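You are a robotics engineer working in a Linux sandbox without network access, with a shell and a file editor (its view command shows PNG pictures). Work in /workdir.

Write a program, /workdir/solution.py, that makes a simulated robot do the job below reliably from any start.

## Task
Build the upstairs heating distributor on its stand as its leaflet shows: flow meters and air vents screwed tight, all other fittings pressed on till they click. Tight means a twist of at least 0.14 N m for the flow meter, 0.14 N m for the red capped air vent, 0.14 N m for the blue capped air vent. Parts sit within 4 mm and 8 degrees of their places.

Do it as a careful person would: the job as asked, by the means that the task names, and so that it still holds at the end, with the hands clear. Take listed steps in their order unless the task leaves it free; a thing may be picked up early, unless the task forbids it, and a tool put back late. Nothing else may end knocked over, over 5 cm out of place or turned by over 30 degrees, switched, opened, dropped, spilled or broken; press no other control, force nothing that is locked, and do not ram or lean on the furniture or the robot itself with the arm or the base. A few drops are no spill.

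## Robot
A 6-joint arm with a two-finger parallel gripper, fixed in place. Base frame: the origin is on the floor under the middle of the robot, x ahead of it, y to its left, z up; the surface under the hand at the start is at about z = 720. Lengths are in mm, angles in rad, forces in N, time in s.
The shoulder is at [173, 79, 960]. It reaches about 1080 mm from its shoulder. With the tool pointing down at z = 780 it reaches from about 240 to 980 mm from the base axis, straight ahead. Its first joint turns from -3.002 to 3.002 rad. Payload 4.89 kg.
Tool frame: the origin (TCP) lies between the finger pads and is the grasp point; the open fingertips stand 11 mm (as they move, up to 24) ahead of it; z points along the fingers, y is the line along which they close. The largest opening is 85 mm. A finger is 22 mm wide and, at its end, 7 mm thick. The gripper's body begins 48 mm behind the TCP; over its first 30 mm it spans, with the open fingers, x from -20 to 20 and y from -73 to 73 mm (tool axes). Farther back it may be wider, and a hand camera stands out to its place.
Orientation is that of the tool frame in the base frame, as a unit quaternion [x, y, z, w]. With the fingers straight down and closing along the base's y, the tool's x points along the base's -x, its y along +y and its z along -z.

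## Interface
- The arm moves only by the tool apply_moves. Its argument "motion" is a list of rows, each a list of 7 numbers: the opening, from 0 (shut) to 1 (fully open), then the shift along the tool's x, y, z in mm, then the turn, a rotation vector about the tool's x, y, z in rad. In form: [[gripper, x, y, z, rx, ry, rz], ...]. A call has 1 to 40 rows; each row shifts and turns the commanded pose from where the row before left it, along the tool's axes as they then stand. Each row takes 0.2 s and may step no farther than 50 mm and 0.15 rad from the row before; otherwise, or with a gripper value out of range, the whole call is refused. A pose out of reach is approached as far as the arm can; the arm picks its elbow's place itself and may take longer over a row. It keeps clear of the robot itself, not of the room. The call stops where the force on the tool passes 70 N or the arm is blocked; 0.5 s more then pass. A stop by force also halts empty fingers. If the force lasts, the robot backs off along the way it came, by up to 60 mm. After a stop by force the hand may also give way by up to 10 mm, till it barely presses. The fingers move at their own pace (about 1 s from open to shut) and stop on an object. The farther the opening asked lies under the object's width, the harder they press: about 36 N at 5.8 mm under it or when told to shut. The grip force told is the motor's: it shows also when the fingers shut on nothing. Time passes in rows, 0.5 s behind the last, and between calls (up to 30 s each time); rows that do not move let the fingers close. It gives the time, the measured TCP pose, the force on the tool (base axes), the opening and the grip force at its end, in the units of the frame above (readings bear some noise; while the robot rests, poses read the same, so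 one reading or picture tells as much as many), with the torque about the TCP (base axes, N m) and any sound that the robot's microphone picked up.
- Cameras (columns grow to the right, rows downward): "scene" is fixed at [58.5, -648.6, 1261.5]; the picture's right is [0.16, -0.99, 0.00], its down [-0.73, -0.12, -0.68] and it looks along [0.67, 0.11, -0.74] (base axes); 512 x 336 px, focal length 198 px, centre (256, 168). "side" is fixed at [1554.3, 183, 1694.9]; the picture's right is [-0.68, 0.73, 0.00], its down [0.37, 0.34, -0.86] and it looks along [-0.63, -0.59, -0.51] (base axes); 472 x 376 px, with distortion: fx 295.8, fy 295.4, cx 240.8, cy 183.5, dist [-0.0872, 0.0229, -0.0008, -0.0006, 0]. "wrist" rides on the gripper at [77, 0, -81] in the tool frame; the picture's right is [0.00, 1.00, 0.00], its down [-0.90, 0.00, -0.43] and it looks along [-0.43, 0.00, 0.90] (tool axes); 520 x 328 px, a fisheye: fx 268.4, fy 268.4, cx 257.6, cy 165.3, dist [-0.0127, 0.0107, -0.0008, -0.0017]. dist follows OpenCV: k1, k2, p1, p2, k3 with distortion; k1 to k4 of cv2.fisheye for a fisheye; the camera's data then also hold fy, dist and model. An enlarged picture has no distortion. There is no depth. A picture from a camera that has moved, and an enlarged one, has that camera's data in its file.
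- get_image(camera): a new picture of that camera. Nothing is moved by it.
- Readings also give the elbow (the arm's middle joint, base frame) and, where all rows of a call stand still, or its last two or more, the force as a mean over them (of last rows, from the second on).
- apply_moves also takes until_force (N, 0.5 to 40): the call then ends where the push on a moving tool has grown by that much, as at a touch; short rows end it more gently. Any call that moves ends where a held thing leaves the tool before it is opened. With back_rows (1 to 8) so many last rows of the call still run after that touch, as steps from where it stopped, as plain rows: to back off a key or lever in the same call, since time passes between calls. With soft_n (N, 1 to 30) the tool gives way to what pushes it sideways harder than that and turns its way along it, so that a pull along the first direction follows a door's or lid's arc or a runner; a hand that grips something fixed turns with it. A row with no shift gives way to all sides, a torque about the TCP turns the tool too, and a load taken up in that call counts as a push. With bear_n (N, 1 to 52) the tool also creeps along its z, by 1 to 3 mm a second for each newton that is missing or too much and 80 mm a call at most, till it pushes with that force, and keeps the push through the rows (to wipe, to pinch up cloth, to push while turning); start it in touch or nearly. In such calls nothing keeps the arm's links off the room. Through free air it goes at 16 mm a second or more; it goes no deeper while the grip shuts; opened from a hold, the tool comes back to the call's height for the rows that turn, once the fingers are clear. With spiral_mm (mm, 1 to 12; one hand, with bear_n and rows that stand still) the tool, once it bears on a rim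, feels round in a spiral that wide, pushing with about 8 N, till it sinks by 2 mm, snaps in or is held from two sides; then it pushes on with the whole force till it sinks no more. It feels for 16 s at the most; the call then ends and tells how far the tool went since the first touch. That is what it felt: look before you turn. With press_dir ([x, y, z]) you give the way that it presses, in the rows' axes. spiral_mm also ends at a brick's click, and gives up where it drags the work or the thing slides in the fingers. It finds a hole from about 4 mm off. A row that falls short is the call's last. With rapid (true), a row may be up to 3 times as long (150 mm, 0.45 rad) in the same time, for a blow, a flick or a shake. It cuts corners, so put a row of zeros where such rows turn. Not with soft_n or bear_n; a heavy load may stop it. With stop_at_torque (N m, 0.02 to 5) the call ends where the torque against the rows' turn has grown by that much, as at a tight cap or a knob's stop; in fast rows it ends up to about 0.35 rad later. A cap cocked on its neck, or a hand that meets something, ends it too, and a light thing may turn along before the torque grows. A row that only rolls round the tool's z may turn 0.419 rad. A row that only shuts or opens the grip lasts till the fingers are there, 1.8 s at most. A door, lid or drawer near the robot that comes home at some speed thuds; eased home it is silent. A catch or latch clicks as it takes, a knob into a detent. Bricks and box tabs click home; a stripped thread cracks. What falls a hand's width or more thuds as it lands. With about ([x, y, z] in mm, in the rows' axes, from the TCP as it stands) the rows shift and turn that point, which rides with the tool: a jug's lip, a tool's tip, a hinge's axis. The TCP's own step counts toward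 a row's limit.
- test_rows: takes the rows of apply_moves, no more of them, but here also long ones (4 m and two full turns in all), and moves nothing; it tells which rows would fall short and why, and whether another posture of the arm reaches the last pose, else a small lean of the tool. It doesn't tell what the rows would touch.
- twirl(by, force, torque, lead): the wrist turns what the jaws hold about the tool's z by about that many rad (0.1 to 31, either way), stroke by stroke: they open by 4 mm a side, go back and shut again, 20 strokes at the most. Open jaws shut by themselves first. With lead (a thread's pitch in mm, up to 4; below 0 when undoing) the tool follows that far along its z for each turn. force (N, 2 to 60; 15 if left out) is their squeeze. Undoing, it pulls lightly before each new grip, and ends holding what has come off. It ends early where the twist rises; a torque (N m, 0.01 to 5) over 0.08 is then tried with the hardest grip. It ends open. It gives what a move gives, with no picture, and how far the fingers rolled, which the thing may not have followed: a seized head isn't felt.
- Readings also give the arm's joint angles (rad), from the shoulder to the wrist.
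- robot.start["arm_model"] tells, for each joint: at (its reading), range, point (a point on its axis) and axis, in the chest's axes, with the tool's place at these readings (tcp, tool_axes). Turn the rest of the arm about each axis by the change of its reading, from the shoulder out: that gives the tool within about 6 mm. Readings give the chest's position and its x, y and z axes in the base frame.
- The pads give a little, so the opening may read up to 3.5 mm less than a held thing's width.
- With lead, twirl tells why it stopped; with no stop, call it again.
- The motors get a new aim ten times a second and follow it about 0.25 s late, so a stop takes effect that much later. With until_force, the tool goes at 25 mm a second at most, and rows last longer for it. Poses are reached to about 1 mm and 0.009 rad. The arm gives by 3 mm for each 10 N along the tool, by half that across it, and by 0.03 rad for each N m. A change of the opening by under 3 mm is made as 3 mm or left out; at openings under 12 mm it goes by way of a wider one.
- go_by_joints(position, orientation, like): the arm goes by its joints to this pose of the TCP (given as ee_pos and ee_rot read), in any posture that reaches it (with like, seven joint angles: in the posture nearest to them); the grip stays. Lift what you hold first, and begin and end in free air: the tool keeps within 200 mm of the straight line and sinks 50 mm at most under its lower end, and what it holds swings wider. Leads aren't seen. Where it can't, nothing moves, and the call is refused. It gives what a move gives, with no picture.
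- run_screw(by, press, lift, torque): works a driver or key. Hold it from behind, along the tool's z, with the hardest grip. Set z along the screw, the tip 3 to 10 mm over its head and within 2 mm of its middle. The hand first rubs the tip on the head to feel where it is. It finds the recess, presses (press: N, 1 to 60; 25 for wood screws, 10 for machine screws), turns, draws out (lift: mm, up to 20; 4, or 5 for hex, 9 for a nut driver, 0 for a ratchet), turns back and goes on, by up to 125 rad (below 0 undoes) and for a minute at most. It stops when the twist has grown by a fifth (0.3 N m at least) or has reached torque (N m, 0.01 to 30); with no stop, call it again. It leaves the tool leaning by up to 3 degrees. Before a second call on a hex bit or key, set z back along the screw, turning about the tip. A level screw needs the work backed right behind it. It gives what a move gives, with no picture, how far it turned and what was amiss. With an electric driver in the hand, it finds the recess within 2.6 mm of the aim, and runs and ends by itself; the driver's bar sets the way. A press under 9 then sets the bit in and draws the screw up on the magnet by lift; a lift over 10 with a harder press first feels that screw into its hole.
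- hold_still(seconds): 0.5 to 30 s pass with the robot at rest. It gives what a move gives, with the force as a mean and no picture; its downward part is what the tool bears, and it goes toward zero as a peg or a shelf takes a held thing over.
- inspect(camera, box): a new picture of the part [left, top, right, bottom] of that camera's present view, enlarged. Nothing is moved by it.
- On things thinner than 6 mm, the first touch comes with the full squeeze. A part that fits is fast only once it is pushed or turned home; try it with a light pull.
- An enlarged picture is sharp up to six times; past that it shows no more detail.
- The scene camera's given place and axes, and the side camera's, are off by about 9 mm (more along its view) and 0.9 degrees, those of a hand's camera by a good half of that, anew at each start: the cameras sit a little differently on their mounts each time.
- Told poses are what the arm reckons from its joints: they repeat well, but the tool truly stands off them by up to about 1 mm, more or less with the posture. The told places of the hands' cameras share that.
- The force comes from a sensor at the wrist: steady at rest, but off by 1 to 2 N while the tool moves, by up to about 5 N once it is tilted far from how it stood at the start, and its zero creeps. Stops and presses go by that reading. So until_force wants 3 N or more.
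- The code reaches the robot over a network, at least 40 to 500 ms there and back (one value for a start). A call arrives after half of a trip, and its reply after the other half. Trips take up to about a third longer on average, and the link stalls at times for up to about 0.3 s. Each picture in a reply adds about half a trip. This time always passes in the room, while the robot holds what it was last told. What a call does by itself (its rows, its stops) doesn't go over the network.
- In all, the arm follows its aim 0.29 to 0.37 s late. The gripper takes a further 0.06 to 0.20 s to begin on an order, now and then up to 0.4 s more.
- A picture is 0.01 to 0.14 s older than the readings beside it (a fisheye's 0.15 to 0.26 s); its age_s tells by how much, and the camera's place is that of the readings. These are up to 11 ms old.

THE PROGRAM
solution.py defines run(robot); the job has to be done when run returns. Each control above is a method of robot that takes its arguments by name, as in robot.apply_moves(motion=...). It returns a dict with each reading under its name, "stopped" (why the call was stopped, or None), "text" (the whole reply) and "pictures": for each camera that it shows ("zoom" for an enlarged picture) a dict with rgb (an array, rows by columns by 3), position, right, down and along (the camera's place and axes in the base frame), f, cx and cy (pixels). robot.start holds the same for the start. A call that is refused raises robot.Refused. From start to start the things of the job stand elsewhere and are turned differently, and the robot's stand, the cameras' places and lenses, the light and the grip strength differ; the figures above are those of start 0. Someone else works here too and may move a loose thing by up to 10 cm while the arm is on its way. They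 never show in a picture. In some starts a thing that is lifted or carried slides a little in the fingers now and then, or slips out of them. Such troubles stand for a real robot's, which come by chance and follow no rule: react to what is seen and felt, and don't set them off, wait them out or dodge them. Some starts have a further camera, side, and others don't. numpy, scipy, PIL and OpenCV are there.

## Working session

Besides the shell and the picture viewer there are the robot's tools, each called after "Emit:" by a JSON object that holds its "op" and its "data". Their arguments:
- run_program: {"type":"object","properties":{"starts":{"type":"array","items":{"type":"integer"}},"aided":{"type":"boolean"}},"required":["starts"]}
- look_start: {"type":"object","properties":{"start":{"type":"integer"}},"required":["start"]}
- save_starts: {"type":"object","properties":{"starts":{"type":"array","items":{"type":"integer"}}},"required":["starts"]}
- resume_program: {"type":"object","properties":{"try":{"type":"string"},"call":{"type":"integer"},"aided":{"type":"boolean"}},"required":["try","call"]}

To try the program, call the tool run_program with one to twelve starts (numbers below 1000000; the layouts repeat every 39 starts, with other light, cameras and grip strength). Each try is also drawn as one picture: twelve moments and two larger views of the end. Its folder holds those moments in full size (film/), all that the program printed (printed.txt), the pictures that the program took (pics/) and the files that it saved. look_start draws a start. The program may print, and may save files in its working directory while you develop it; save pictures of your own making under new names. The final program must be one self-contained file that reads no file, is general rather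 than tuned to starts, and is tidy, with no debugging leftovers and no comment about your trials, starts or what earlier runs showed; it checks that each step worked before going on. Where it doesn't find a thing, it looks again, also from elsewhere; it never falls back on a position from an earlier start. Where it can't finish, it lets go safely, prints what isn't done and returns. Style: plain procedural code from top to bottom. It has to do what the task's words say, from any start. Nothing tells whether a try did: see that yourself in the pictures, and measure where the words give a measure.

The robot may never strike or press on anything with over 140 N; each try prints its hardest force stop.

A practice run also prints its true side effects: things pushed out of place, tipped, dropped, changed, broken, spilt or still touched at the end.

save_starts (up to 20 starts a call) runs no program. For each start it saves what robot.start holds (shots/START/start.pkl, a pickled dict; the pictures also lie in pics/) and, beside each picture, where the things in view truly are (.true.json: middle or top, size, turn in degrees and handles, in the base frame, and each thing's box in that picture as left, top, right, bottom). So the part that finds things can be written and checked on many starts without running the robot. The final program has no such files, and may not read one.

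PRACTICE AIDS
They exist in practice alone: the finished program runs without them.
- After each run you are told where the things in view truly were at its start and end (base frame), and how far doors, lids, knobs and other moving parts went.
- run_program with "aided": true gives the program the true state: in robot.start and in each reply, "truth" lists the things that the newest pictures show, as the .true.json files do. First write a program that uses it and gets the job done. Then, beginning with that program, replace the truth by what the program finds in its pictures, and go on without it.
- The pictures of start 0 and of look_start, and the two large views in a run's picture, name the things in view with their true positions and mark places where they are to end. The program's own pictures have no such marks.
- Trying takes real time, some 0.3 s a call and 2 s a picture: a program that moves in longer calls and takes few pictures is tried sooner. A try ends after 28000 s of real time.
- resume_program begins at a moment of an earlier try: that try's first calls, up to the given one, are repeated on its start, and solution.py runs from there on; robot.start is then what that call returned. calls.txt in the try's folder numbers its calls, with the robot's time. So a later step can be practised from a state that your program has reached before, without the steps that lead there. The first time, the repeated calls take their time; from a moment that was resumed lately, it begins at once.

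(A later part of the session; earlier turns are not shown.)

View /workdir/view/a.png

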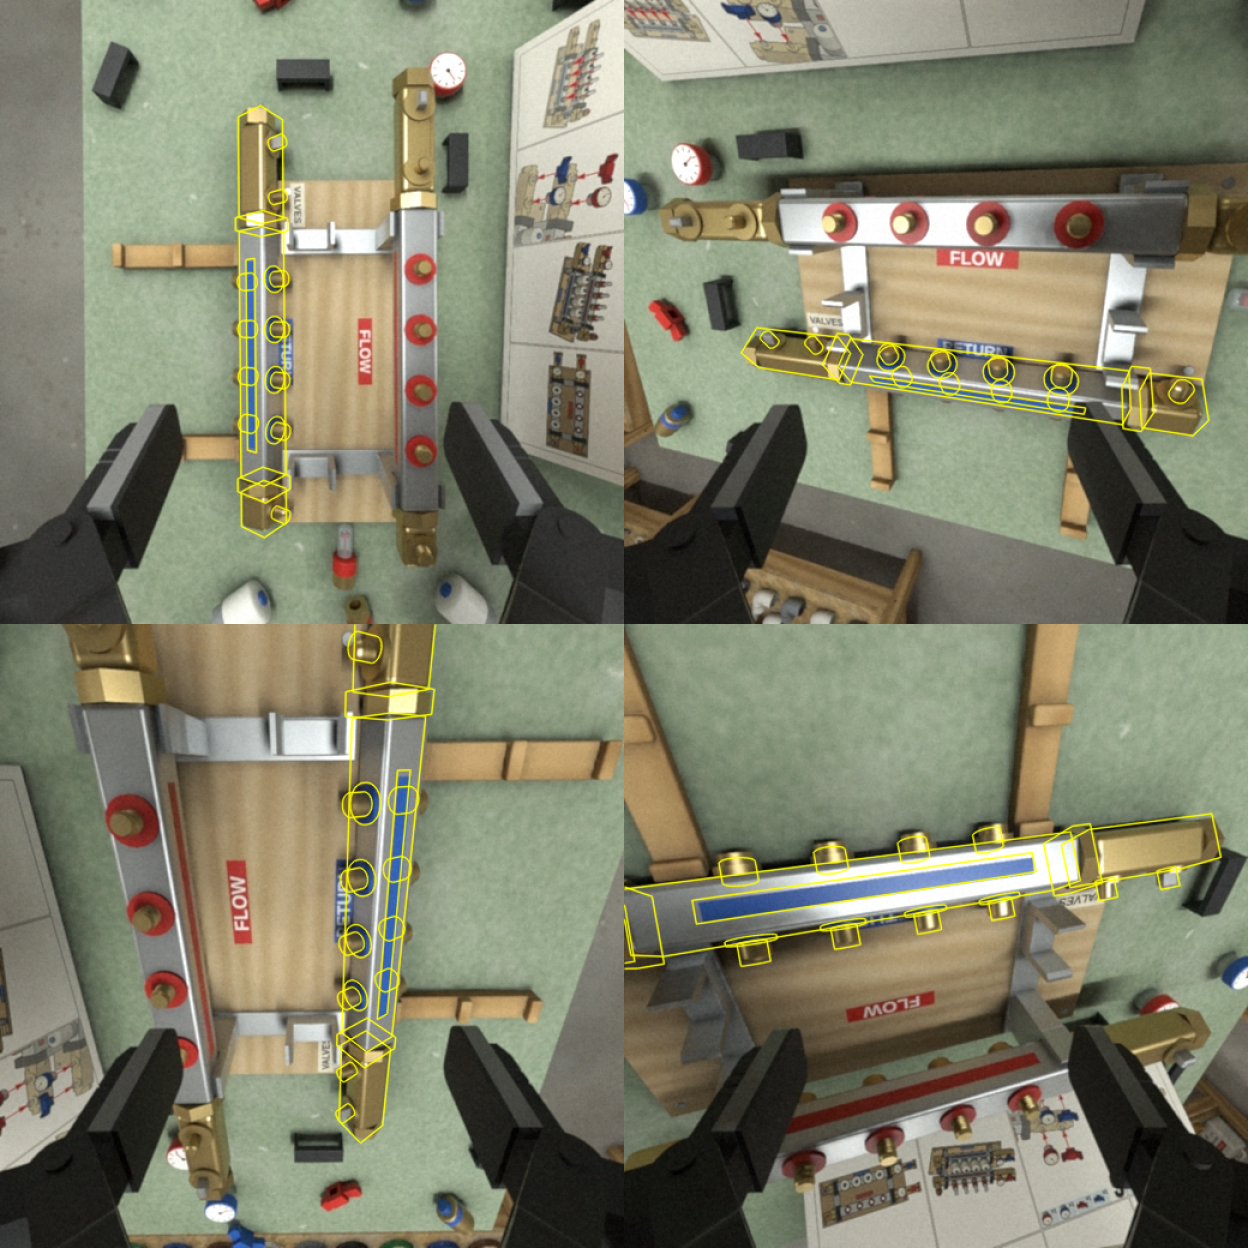

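```bash
cd /workdir && wc -l src/*.py && cat src/a_model.py
```

```text
  234 src/a_model.py
  191 src/b_space.py
  490 src/c_vision.py
  155 src/d_motion.py
  218 src/e_plan.py
  150 src/f_find.py
  314 src/g_work.py
 1752 total
"""Builds the upstairs heating distributor on its stand, in the order of its leaflet.

The wrist camera surveys the table, finds the stand, the bars and the fittings and maps what stands in the way.
A fitting that lies on its side is first stood up on a free spot. It is then taken from above and pressed on
till it clicks, or screwed on till it is tight. Lengths are in mm; poses are 4 x 4 matrices in the base frame.
"""
import time
from itertools import combinations, product
from types import SimpleNamespace

import cv2
import numpy as np
from scipy.optimize import least_squares
from scipy.spatial.transform import Rotation

S = SimpleNamespace()       # the robot, its last readings and all that is known about the table
TOP = 720.                  # height of the table
UP = np.array([0., 0., 1.])
DEG = np.pi / 180
inv = np.linalg.inv
norm = np.linalg.norm


# ---------------------------------------------------------------------------------------------- poses and shapes

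def frame(x=0., y=0., z=0., yaw=0., pitch=0., roll=0.):
    """A pose, or an array of poses if the arguments are arrays."""
    x, y, z, yaw, pitch, roll = np.broadcast_arrays(x, y, z, yaw, pitch, roll)
    turns = Rotation.from_euler('ZYX', np.stack([yaw, pitch, roll], -1).reshape(-1, 3))
    pose = np.zeros(x.shape + (4, 4))
    pose[..., :3, :3] = turns.as_matrix().reshape(x.shape + (3, 3))
    pose[..., :, 3] = np.stack([x, y, z, np.ones(x.shape)], -1)
    return pose


def placed(pose, points):
    """Points given in a pose's own axes, brought into the axes that the pose is given in."""
    return np.asarray(points, float) @ np.swapaxes(pose[..., :3, :3], -1, -2) + pose[..., None, :3, 3]


def unit(vector):
    return vector / norm(vector, axis=-1, keepdims=True)


def ramp(value, low, high):
    return np.clip((value - low) / (high - low), 0, 1)


def turn_between(a, b):
    return Rotation.from_matrix(a[:3, :3].T @ b[:3, :3]).as_rotvec()


# A shape is a list of convex solids, each one given as its corners and its paint.
GREEN, RED, BLUE, BRASS, WHITE, GREY, BLACK, ANY = range(8)


def block(xs, ys, zs, paint):
    return np.array(list(product(xs, ys, zs)), float), paint


def drum(radius, zs, paint, x=0.):
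    rim = np.arange(24) * 15 * DEG
    return np.array([(x + radius * np.cos(a), radius * np.sin(a), z) for z in zs for a in rim]), paint


def stand_shape():
    shape = [block((-180, 180), (-80, 80), (0, 12), BRASS),
             block((-35, 35), (4.75, 19.25), (12, 12.3), RED), block((-35, 35), (-78.25, -63.75), (12, 12.3), BLUE),
             block((-177, -133), (-66, -52), (12, 12.3), WHITE)]
    for side in (-1, 1):
        shape += [block((103 * side, 129 * side), (-75, 75), (12, 15), ANY),
                  block((105 * side, 125 * side), (-67.5, -22.5), (15, 57), ANY),
                  block((105 * side, 125 * side), (22.5, 67.5), (15, 89), ANY)]
    return shape


def bar_shape(paint, stud):
    """A bar. Its first eight solids are the rings and studs of its ports."""
    shape = [drum(13, (32, 34), paint, x) for x in PORTS] + [drum(stud, (34, 46), BRASS, x) for x in PORTS]
    shape += [block((-125, 125), (-16, 16), (0, 32), ANY), block((139, 174), (-16, 16), (0, 32), BRASS),
              block((-242, -139), (-16, 16), (0, 32), BRASS)]
    shape += [block((126 * side, 139 * side), (-18, 18), (-3, 36), BRASS) for side in (-1, 1)]
    return shape + [drum(6, (32, 46), BRASS, x) for x in (VENT_X, DIAL_X, HANDLE_X)]


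def bar_as_seen(kind, pose):
    """A bar's shape. If it has rolled over, its outlets and the stripe on its upper side show too."""
    if abs(pose[2, 1]) < ROLLED:
        return SHAPES[kind]
    side, paint = np.sign(pose[2, 1]), SHAPES[kind][0][1]
    return (SHAPES[kind] + [drum(9, (-11, 0), BRASS, x) for x in PORTS]
            + [block((-95, 95), (16 * side, 16.3 * side), (10, 22), paint)])


def vent_shape(paint):
    return [drum(13, (0, 13.5), BRASS), drum(15, (13.5, 31), BRASS), drum(15, (31, 39), paint),
            drum(14.5, (39, 43), BRASS), drum(7.5, (43, 50), paint)]


def dial_shape(paint):
    return [drum(12, (0, 14), ANY), drum(18.75, (14, 27.5), paint), drum(17, (27.5, 28), WHITE)]


def handle_shape(paint):
    wing = ((11, 3), (27, 8.4), (27, 22.2), (22, 24), (11, 16))
    wings = [(np.array([(x, y * side, z) for x in (-4.5, 4.5) for y, z in wing]), paint) for side in (-1, 1)]
    return [block((-9.5, 9.5), (-11, 11), (0, 16), paint)] + wings


# The stand's x runs from the valve ends to the vents, its y from the return bar to the flow bar. A bar's origin
# is under the middle of its tube. A fitting's origin is the middle of its foot, and its z is up once it is on;
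# a dial's x runs along its needle.
PORTS, VENT_X, DIAL_X, HANDLE_X = (-75, -25, 25, 75), 157, -156, -210
ROLLED = .4                 # a bar whose y rises more steeply than this has rolled over
STAND = stand_shape()
SHAPES = {
    'flow bar': bar_shape(RED, 6.2),
    'return bar': bar_shape(BLUE, 7.5),
    'clip': [block((-10, 10), (-27.5, 27.5), (17, 23), BLACK), block((-10, 10), (-27.5, -23), (0, 17), BLACK),
             block((-10, 10), (23, 27.5), (0, 17), BLACK)],
    'red vent': vent_shape(RED),
    'blue vent': vent_shape(BLUE),
    'meter': [drum(12.5, (0, 13.5), BRASS), drum(13, (13.5, 30), RED), drum(7, (30, 58), ANY)],
    'actuator': [drum(19.5, (0, 13.5), GREY), drum(20, (13.5, 47), WHITE), drum(18, (47, 49), WHITE),
                 drum(6.5, (49, 51.5), BLUE), drum(19.5, (0, .2), WHITE), drum(8, (0, .1), ANY)],
    'red handle': handle_shape(RED),
    'blue handle': handle_shape(BLUE),
    'red dial': dial_shape(RED),
    'blue dial': dial_shape(BLUE),
}
CORNERS = {kind: np.vstack([corners for corners, _ in shape]) for kind, shape in SHAPES.items()}
MIDDLE = {kind: (corners.min(0) + corners.max(0)) / 2 for kind, corners in CORNERS.items()}

# The leaflet's steps. Each seat is: what goes there, on which bar (or on the stand), and its pose there.
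STEPS = [
    [('flow bar', None, frame(0, 45, 62)), ('return bar', None, frame(0, -45, 29.5))],
    [('clip', bar, frame(x, 0, 16.5)) for bar in ('return bar', 'flow bar') for x in (-114.3, 114.3)],
    [('blue vent', 'return bar', frame(VENT_X, 0, 34)), ('red vent', 'flow bar', frame(VENT_X, 0, 34))]
    + [('meter', 'flow bar', frame(x, 0, 34)) for x in PORTS],
    [('actuator', 'return bar', frame(x, 0, 34)) for x in PORTS],
    [('blue handle', 'return bar', frame(HANDLE_X, 0, 34, np.pi / 2)),
     ('red handle', 'flow bar', frame(HANDLE_X, 0, 34, np.pi / 2)),
     ('blue dial', 'return bar', frame(DIAL_X, 0, 34, 131 * DEG)),
     ('red dial', 'flow bar', frame(DIAL_X, 0, 34, 131 * DEG))],
]
SEATS = [seat for step in STEPS for seat in step]


def family(kind):
    return kind.split()[-1]


def resting(kind, x, y, yaw, pitch, level=TOP):
    """The pose of a part that rests on a level with its middle over x, y, pitched about its own y."""
    pose = frame(yaw=yaw, pitch=pitch)
    pose[..., :3, 3] -= placed(pose, [MIDDLE[kind]])[..., 0, :]
    pose[..., 0, 3] += x
    pose[..., 1, 3] += y
    pose[..., 2, 3] += level - placed(pose, CORNERS[kind])[..., 2].min(-1)
    return pose


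def levelled(pose):
    """The level pose at the same place whose x has the same heading."""
    return frame(*pose[:3, 3], np.arctan2(pose[1, 0], pose[0, 0]))


def middle(part):
    return placed(part.pose, [MIDDLE[part.kind]])[0]


def distance_out(points):
    """How far each point is from the arm's first axis."""
    return norm((points - SHOULDER)[..., :2], axis=-1)


def level_under(points):
    """The height of the table, or of the stand's board, under each point."""
    return TOP + 12 * (abs(placed(inv(S.stand), points)[..., :2]) < (180, 80)).all(-1)


def loose_parts():
    return [part for part in S.parts if not part.fitted and part.pose is not None]


def seat_pose(seat):
    """Where a seat is, by the measured pose of its bar once that lies on the stand."""
    _, carrier, pose = seat
    for bar, (_, _, on_stand) in zip(S.parts, STEPS[0]):
        if bar.kind == carrier:
            return (bar.pose if bar.fitted else S.stand @ on_stand) @ pose
    return S.stand @ pose


def is_filled(seat):
    return any(part.fitted and norm((part.pose - seat_pose(seat))[:3, 3]) < 10 for part in S.parts)


def solids_of(shape, pose):
    return [(placed(pose, corners), paint) for corners, paint in shape]


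def top_of(solid):
    return solid[0][:, 2].max()


def known_solids(*but):
    """The stand and the parts whose places are known, but for some, in the base frame."""
    solids = solids_of(STAND, S.stand)
    for part in S.parts:
        if part.pose is not None and not any(part is other for other in (S.held, *but)):
            solids += solids_of(SHAPES[part.kind], part.pose)
    return solids


def planned_solids(seats):
    return [solid for seat in seats for solid in solids_of(SHAPES[seat[0]], seat_pose(seat))]


def finger_reach(width):
    """How far the fingertips stand ahead of the TCP at an opening."""
    return np.sqrt(57.5 ** 2 - (width / 2 - 5.5) ** 2) - 33


def hand_shape(width):
    """What the wrist camera sees of the hand, in the tool's axes."""
    tip, pad = finger_reach(width), width / 2
    shape = [block((-21, 21), (-38, 38), (-62, -48), ANY), drum(39, (-100, -60), ANY)]
    for side in (-1, 1):
        shape += [block((-11.5, 11.5), (side * pad, side * (pad + 9)), (tip - 38, tip), ANY),
                  block((-14, 14), (side * pad, side * (pad + 33)), (tip - 60, tip - 36), ANY),
                  (np.array([(x, side * y, z) for x in (-21, 21) for y, z in
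                             ((pad, tip - 38), (pad + 15, tip - 40), (35, -64), (8, -64))]), ANY)]
    return shape
```

```bash
cd /workdir && cat src/b_space.py
```

```text
# ------------------------------------------------------------------------------------------- arm and free space

SHOULDER = np.array([60., 0., 960.])
UPPER_ARM, FOREARM, WRIST_ASIDE, WRIST_AHEAD, HAND = 425, 392, 134, 100, 242
DOWN = frame(pitch=np.pi)
LENS = frame(77, 0, -81.5, np.pi / 2, 0, -25.476 * DEG)     # the wrist camera in the tool's axes
CELL = 2.5
HEADINGS = (-1.83, 1.3)                                     # beyond these the arm meets the robot's own mast
LEVELS = np.r_[0:300:4, 300:420:10]
LEVEL_AT = np.searchsorted(LEVELS, np.arange(420), 'right') - 1


def posture_of(tool):
    """The arm's heading, the reach and rise of the forearm's end, and the wrist's pitch, tilt and roll."""
    x, y, z = np.moveaxis(tool[..., :3, 3] - HAND * tool[..., :3, 2] - SHOULDER, -1, 0)
    reach = np.sqrt(np.maximum(x ** 2 + y ** 2 - WRIST_ASIDE ** 2, 1))
    heading = np.arctan2(y, x) - np.arctan2(WRIST_ASIDE, reach)
    turn = inv(frame(yaw=heading)) @ tool
    pitch, tilt = np.arctan2(-turn[..., 0, 2], -turn[..., 2, 2]), np.arcsin(turn[..., 1, 2].clip(-1, 1))
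    roll = np.arctan2(turn[..., 1, 0], turn[..., 1, 1])
    return np.stack([heading, reach - WRIST_AHEAD * np.cos(pitch), z + WRIST_AHEAD * np.sin(pitch), pitch, tilt, roll], -1)


def tool_at(posture):
    heading, reach, rise, pitch, tilt, roll = np.moveaxis(posture, -1, 0)
    return (frame(*SHOULDER, heading) @ frame(reach, WRIST_ASIDE, rise, 0, pitch) @ frame(WRIST_AHEAD, roll=tilt)
            @ DOWN @ frame(z=HAND, yaw=roll))


def span_of(posture):
    return np.hypot(posture[..., 1], posture[..., 2])


def within_reach(posture):
    """Whether the arm can take a posture without meeting its own column, which is wider low down."""
    clear = posture[..., 1] > np.interp(posture[..., 2], (-120, 0, 150, 250), (400, 250, 250, 150))
    return (clear & (span_of(posture) < 813) & (abs(posture[..., 3:5]) < 68 * DEG).all(-1)
            & (posture[..., 0] == posture[..., 0].clip(*HEADINGS)) & (abs(posture[..., 5]) < 2.95))


def arm_balls(posture):
    """Balls that cover the links from the upper arm to the wrist: their middles and radii."""
    heading, reach, rise = np.moveaxis(posture[..., :3], -1, 0)
    span = span_of(posture).clip(100, UPPER_ARM + FOREARM)
    slope = np.arctan2(rise, reach) + np.arccos((span ** 2 + UPPER_ARM ** 2 - FOREARM ** 2) / (2 * span * UPPER_ARM))
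    elbow = UPPER_ARM * np.stack([np.cos(slope), 0 * slope, np.sin(slope)], -1)[..., None, :]
    wrist = np.stack([reach, 0 * reach, rise], -1)[..., None, :]
    aside, share = np.array([0, 1., 0]), np.linspace(0, 1, 13)[:, None]
    middles = [elbow * (.4 + .6 * share) + 138 * aside, elbow * share[11:] + 138 * aside, elbow + 70 * aside,
               elbow + 1.07 * (wrist - elbow) * share + 7 * aside, wrist + 170 * share[3::3] * aside]
    radii = np.repeat([58, 90, 70, 66, 50], [13, 2, 1, 13, 4])
    return placed(frame(*SHOULDER, heading), np.concatenate(middles, -2)), radii


def hand_balls(width):
    """Balls that cover the hand at an opening, in the tool's axes. The first eight are the fingertips' corners."""
    tip, pad = finger_reach(width), width / 2
    finger = [(10.5, pad + y, tip - .5, 0) for y in (.5, 6.5)]
    finger += [(x, pad + 4, tip - z, 4) for x in (2.5, 7) for z in (4, 12, 20, 28)]
    finger += [(5, pad + 7, tip - 37, 9), (6, pad + 24, tip - 49, 10.5), (12, pad + 4, tip - 48, 9), (11, 12, -58, 10),
               (11, 30, -58, 10), (4, 49 + width / 12, -58, 16), (4, 46 + width / 12, -78, 16)]
    body = [(27 * np.cos(a), 27 * np.sin(a), -72, 13) for a in np.arange(8) * np.pi / 4]
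    body += [(0, 0, -z, 42) for z in (102, 135, 170)] + [(0, 0, -205, 48), (0, 0, -HAND, 52), (0, 0, -280, 48)]
    body += [(85, 0, -88, 26), (55, 0, -97, 20), (-42, 0, -67, 15), (-42, 0, -93, 15)]
    return np.array([(x * i, y * j, z, r) for x, y, z, r in finger for i in (-1, 1) for j in (-1, 1)] + body)


def load_points(kind):
    """Points round a part, in its own axes."""
    low, high = CORNERS[kind].min(0), CORNERS[kind].max(0)
    return np.array(list(product(*[np.linspace(a, b, int((b - a) / 18) + 2) for a, b in zip(low, high)])))


def lay_grid():
    """Lays the maps' grid over the table, round the stand."""
    S.map_pose = S.stand @ frame(-650, -450)
    x, y = np.meshgrid(np.arange(0, 1400, CELL), np.arange(0, 950, CELL))
    S.grid = placed(S.map_pose, np.dstack([x, y, 0 * x]))
    S.clutter, S.leaflets, S.heights = np.zeros(x.shape, np.float32), np.zeros(x.shape, np.float32), None


def on_map(points):
    return (points[..., :2] - S.map_pose[:2, 3]) @ S.map_pose[:2, :2] / CELL


def cells_of(points):
    """Row and column of the maps under each point."""
    cells = np.rint(on_map(points)).astype(int)
    return cells[..., 1].clip(0, S.grid.shape[0] - 1), cells[..., 0].clip(0, S.grid.shape[1] - 1)


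def fill(image, points, value):
    hull = cv2.convexHull(np.round(np.clip(points, -9000, 9000) * 16).astype(np.int32))
    cv2.fillConvexPoly(image, hull, value, cv2.LINE_8, 4)


def height_map(solids):
    heights = np.zeros_like(S.clutter)
    for corners, _ in sorted(solids, key=top_of):
        fill(heights, on_map(corners), corners[:, 2].max() - TOP)
    return heights


def gap_to(mask):
    """Each cell's distance from a mask."""
    return CELL * cv2.distanceTransform((~mask).astype(np.uint8), cv2.DIST_L2, 5).clip(0, 400)


def map_room(*but, planned=()):
    """Works out, level by level, how far each point over the table is from all that stands on it, but some parts."""
    heights = np.max([S.clutter, S.leaflets, height_map([*known_solids(*but), *planned])], 0)
    if np.array_equal(heights, S.heights):
        return
    S.heights, S.room = heights, np.zeros((len(LEVELS),) + heights.shape, np.uint8)
    aside, top = np.full(heights.shape, 999, np.float32), np.zeros_like(heights)
    for index, level in enumerate(LEVELS):
        beside = gap_to(heights > level)
        below = np.sqrt(aside ** 2 + (level - top).clip(0) ** 2)
        aside, top = np.where(beside <= below, beside, aside), np.where(beside <= below, level + np.float32(2), top)
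        S.room[index] = np.minimum(2 * np.minimum(beside, below), 255)


def room_at(points):
    height = points[..., 2] - TOP
    room = S.room[(LEVEL_AT[height.clip(0, 419).astype(int)],) + cells_of(points)] / 2
    return np.maximum(room, height - S.heights.max())


def off_table(tools, width):
    """Whether the hand stays off the table at each pose; the fingertips may come closest."""
    hand = hand_balls(width)
    heights = placed(tools, hand[:, :3])[..., 2] - TOP - hand[:, 3]
    return (heights.min(-1) > 2.5) & (heights[..., 40:].min(-1) > 6)


def clearance(tools, width, load=None):
    """How far the arm, the hand and a load stay from all else at each pose; -99 where the arm can't be."""
    posture, hand = posture_of(tools), hand_balls(width)
    links, radii = arm_balls(posture)
    middles = placed(tools, hand[:, :3])
    own_column = distance_out(middles) - hand[:, 3] - 230
    gaps = [room_at(links) - radii, links[..., 2] - TOP - radii - 10, own_column,
            room_at(middles) - hand[:, 3], (middles[..., 2] - TOP - hand[:, 3])[..., 40:]]
    if load is not None:
        gaps.append(room_at(placed(tools, load)))
    return np.where(within_reach(posture) & off_table(tools, width), np.concatenate(gaps, -1).min(-1), -99)


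def shunned(tools):
    """For each pose, how many setbacks there were at about that place with the tool turned about like that."""
    return sum((norm((tools - pose)[:, :2, 3], axis=1) < 30) & (norm((tools - pose)[:, :3, :3], axis=(1, 2)) < .45)
               for pose in S.setbacks)


def in_steps(postures, shift, turn):
    """Tool poses along a chain of postures, in steps no longer than the given shift and turn."""
    poses = []
    for a, b in zip(postures, postures[1:]):
        probe = tool_at(np.linspace(a, b, 13))
        shifts = norm(np.diff(probe[:, :3, 3], axis=0), axis=1)
        turns = Rotation.from_matrix((inv(probe[:-1]) @ probe[1:])[:, :3, :3]).magnitude()
        count = int(12 * max(shifts.max() / shift, turns.max() / turn)) + 1
        poses.append(tool_at(np.linspace(a, b, count + 1)[1:]))
    return np.concatenate(poses)


def route(start, goal, width, load):
    """The lowest chain of postures from one pose to another that keeps well clear of everything, or None."""
    ends = posture_of(np.array([start, goal]))
    best, chosen = -np.inf, None
    for lift in (None, 0, 30, 60, 100, 150, 210, 280, 360):
        chain = ends
        if lift is not None:
            raised = ends.copy()
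            raised[:, 2] = min(ends[:, 2].max() + lift, 520)
            raised[:, 1] = np.minimum(raised[:, 1], np.sqrt(808 ** 2 - raised[:, 2] ** 2))
            chain = np.array([ends[0], *raised, ends[1]])
        poses = np.concatenate([[start], in_steps(chain, 12, .07)])
        gaps = clearance(poses, width, load)
        lowest = placed(poses, hand_balls(width)[:8, :3] if load is None else load)[..., 2].min(-1) - TOP
        gaps = np.minimum(gaps, lowest - 12)
        away = [norm(poses[:, :3, 3] - poses[end, :3, 3], axis=1) for end in (0, -1)]
        wanted = np.minimum(18, np.minimum(gaps[0] + away[0] / 5, gaps[-1] + away[1] / 5) - 3)
        least = np.clip(min(gaps[0], gaps[-1]) - 2, -3, 3)
        if (gaps - wanted).min() > best and (gaps > np.minimum(wanted, least)).all():
            best, chosen = (gaps - wanted).min(), chain
        if best >= 0:
            break
    return chosen
```

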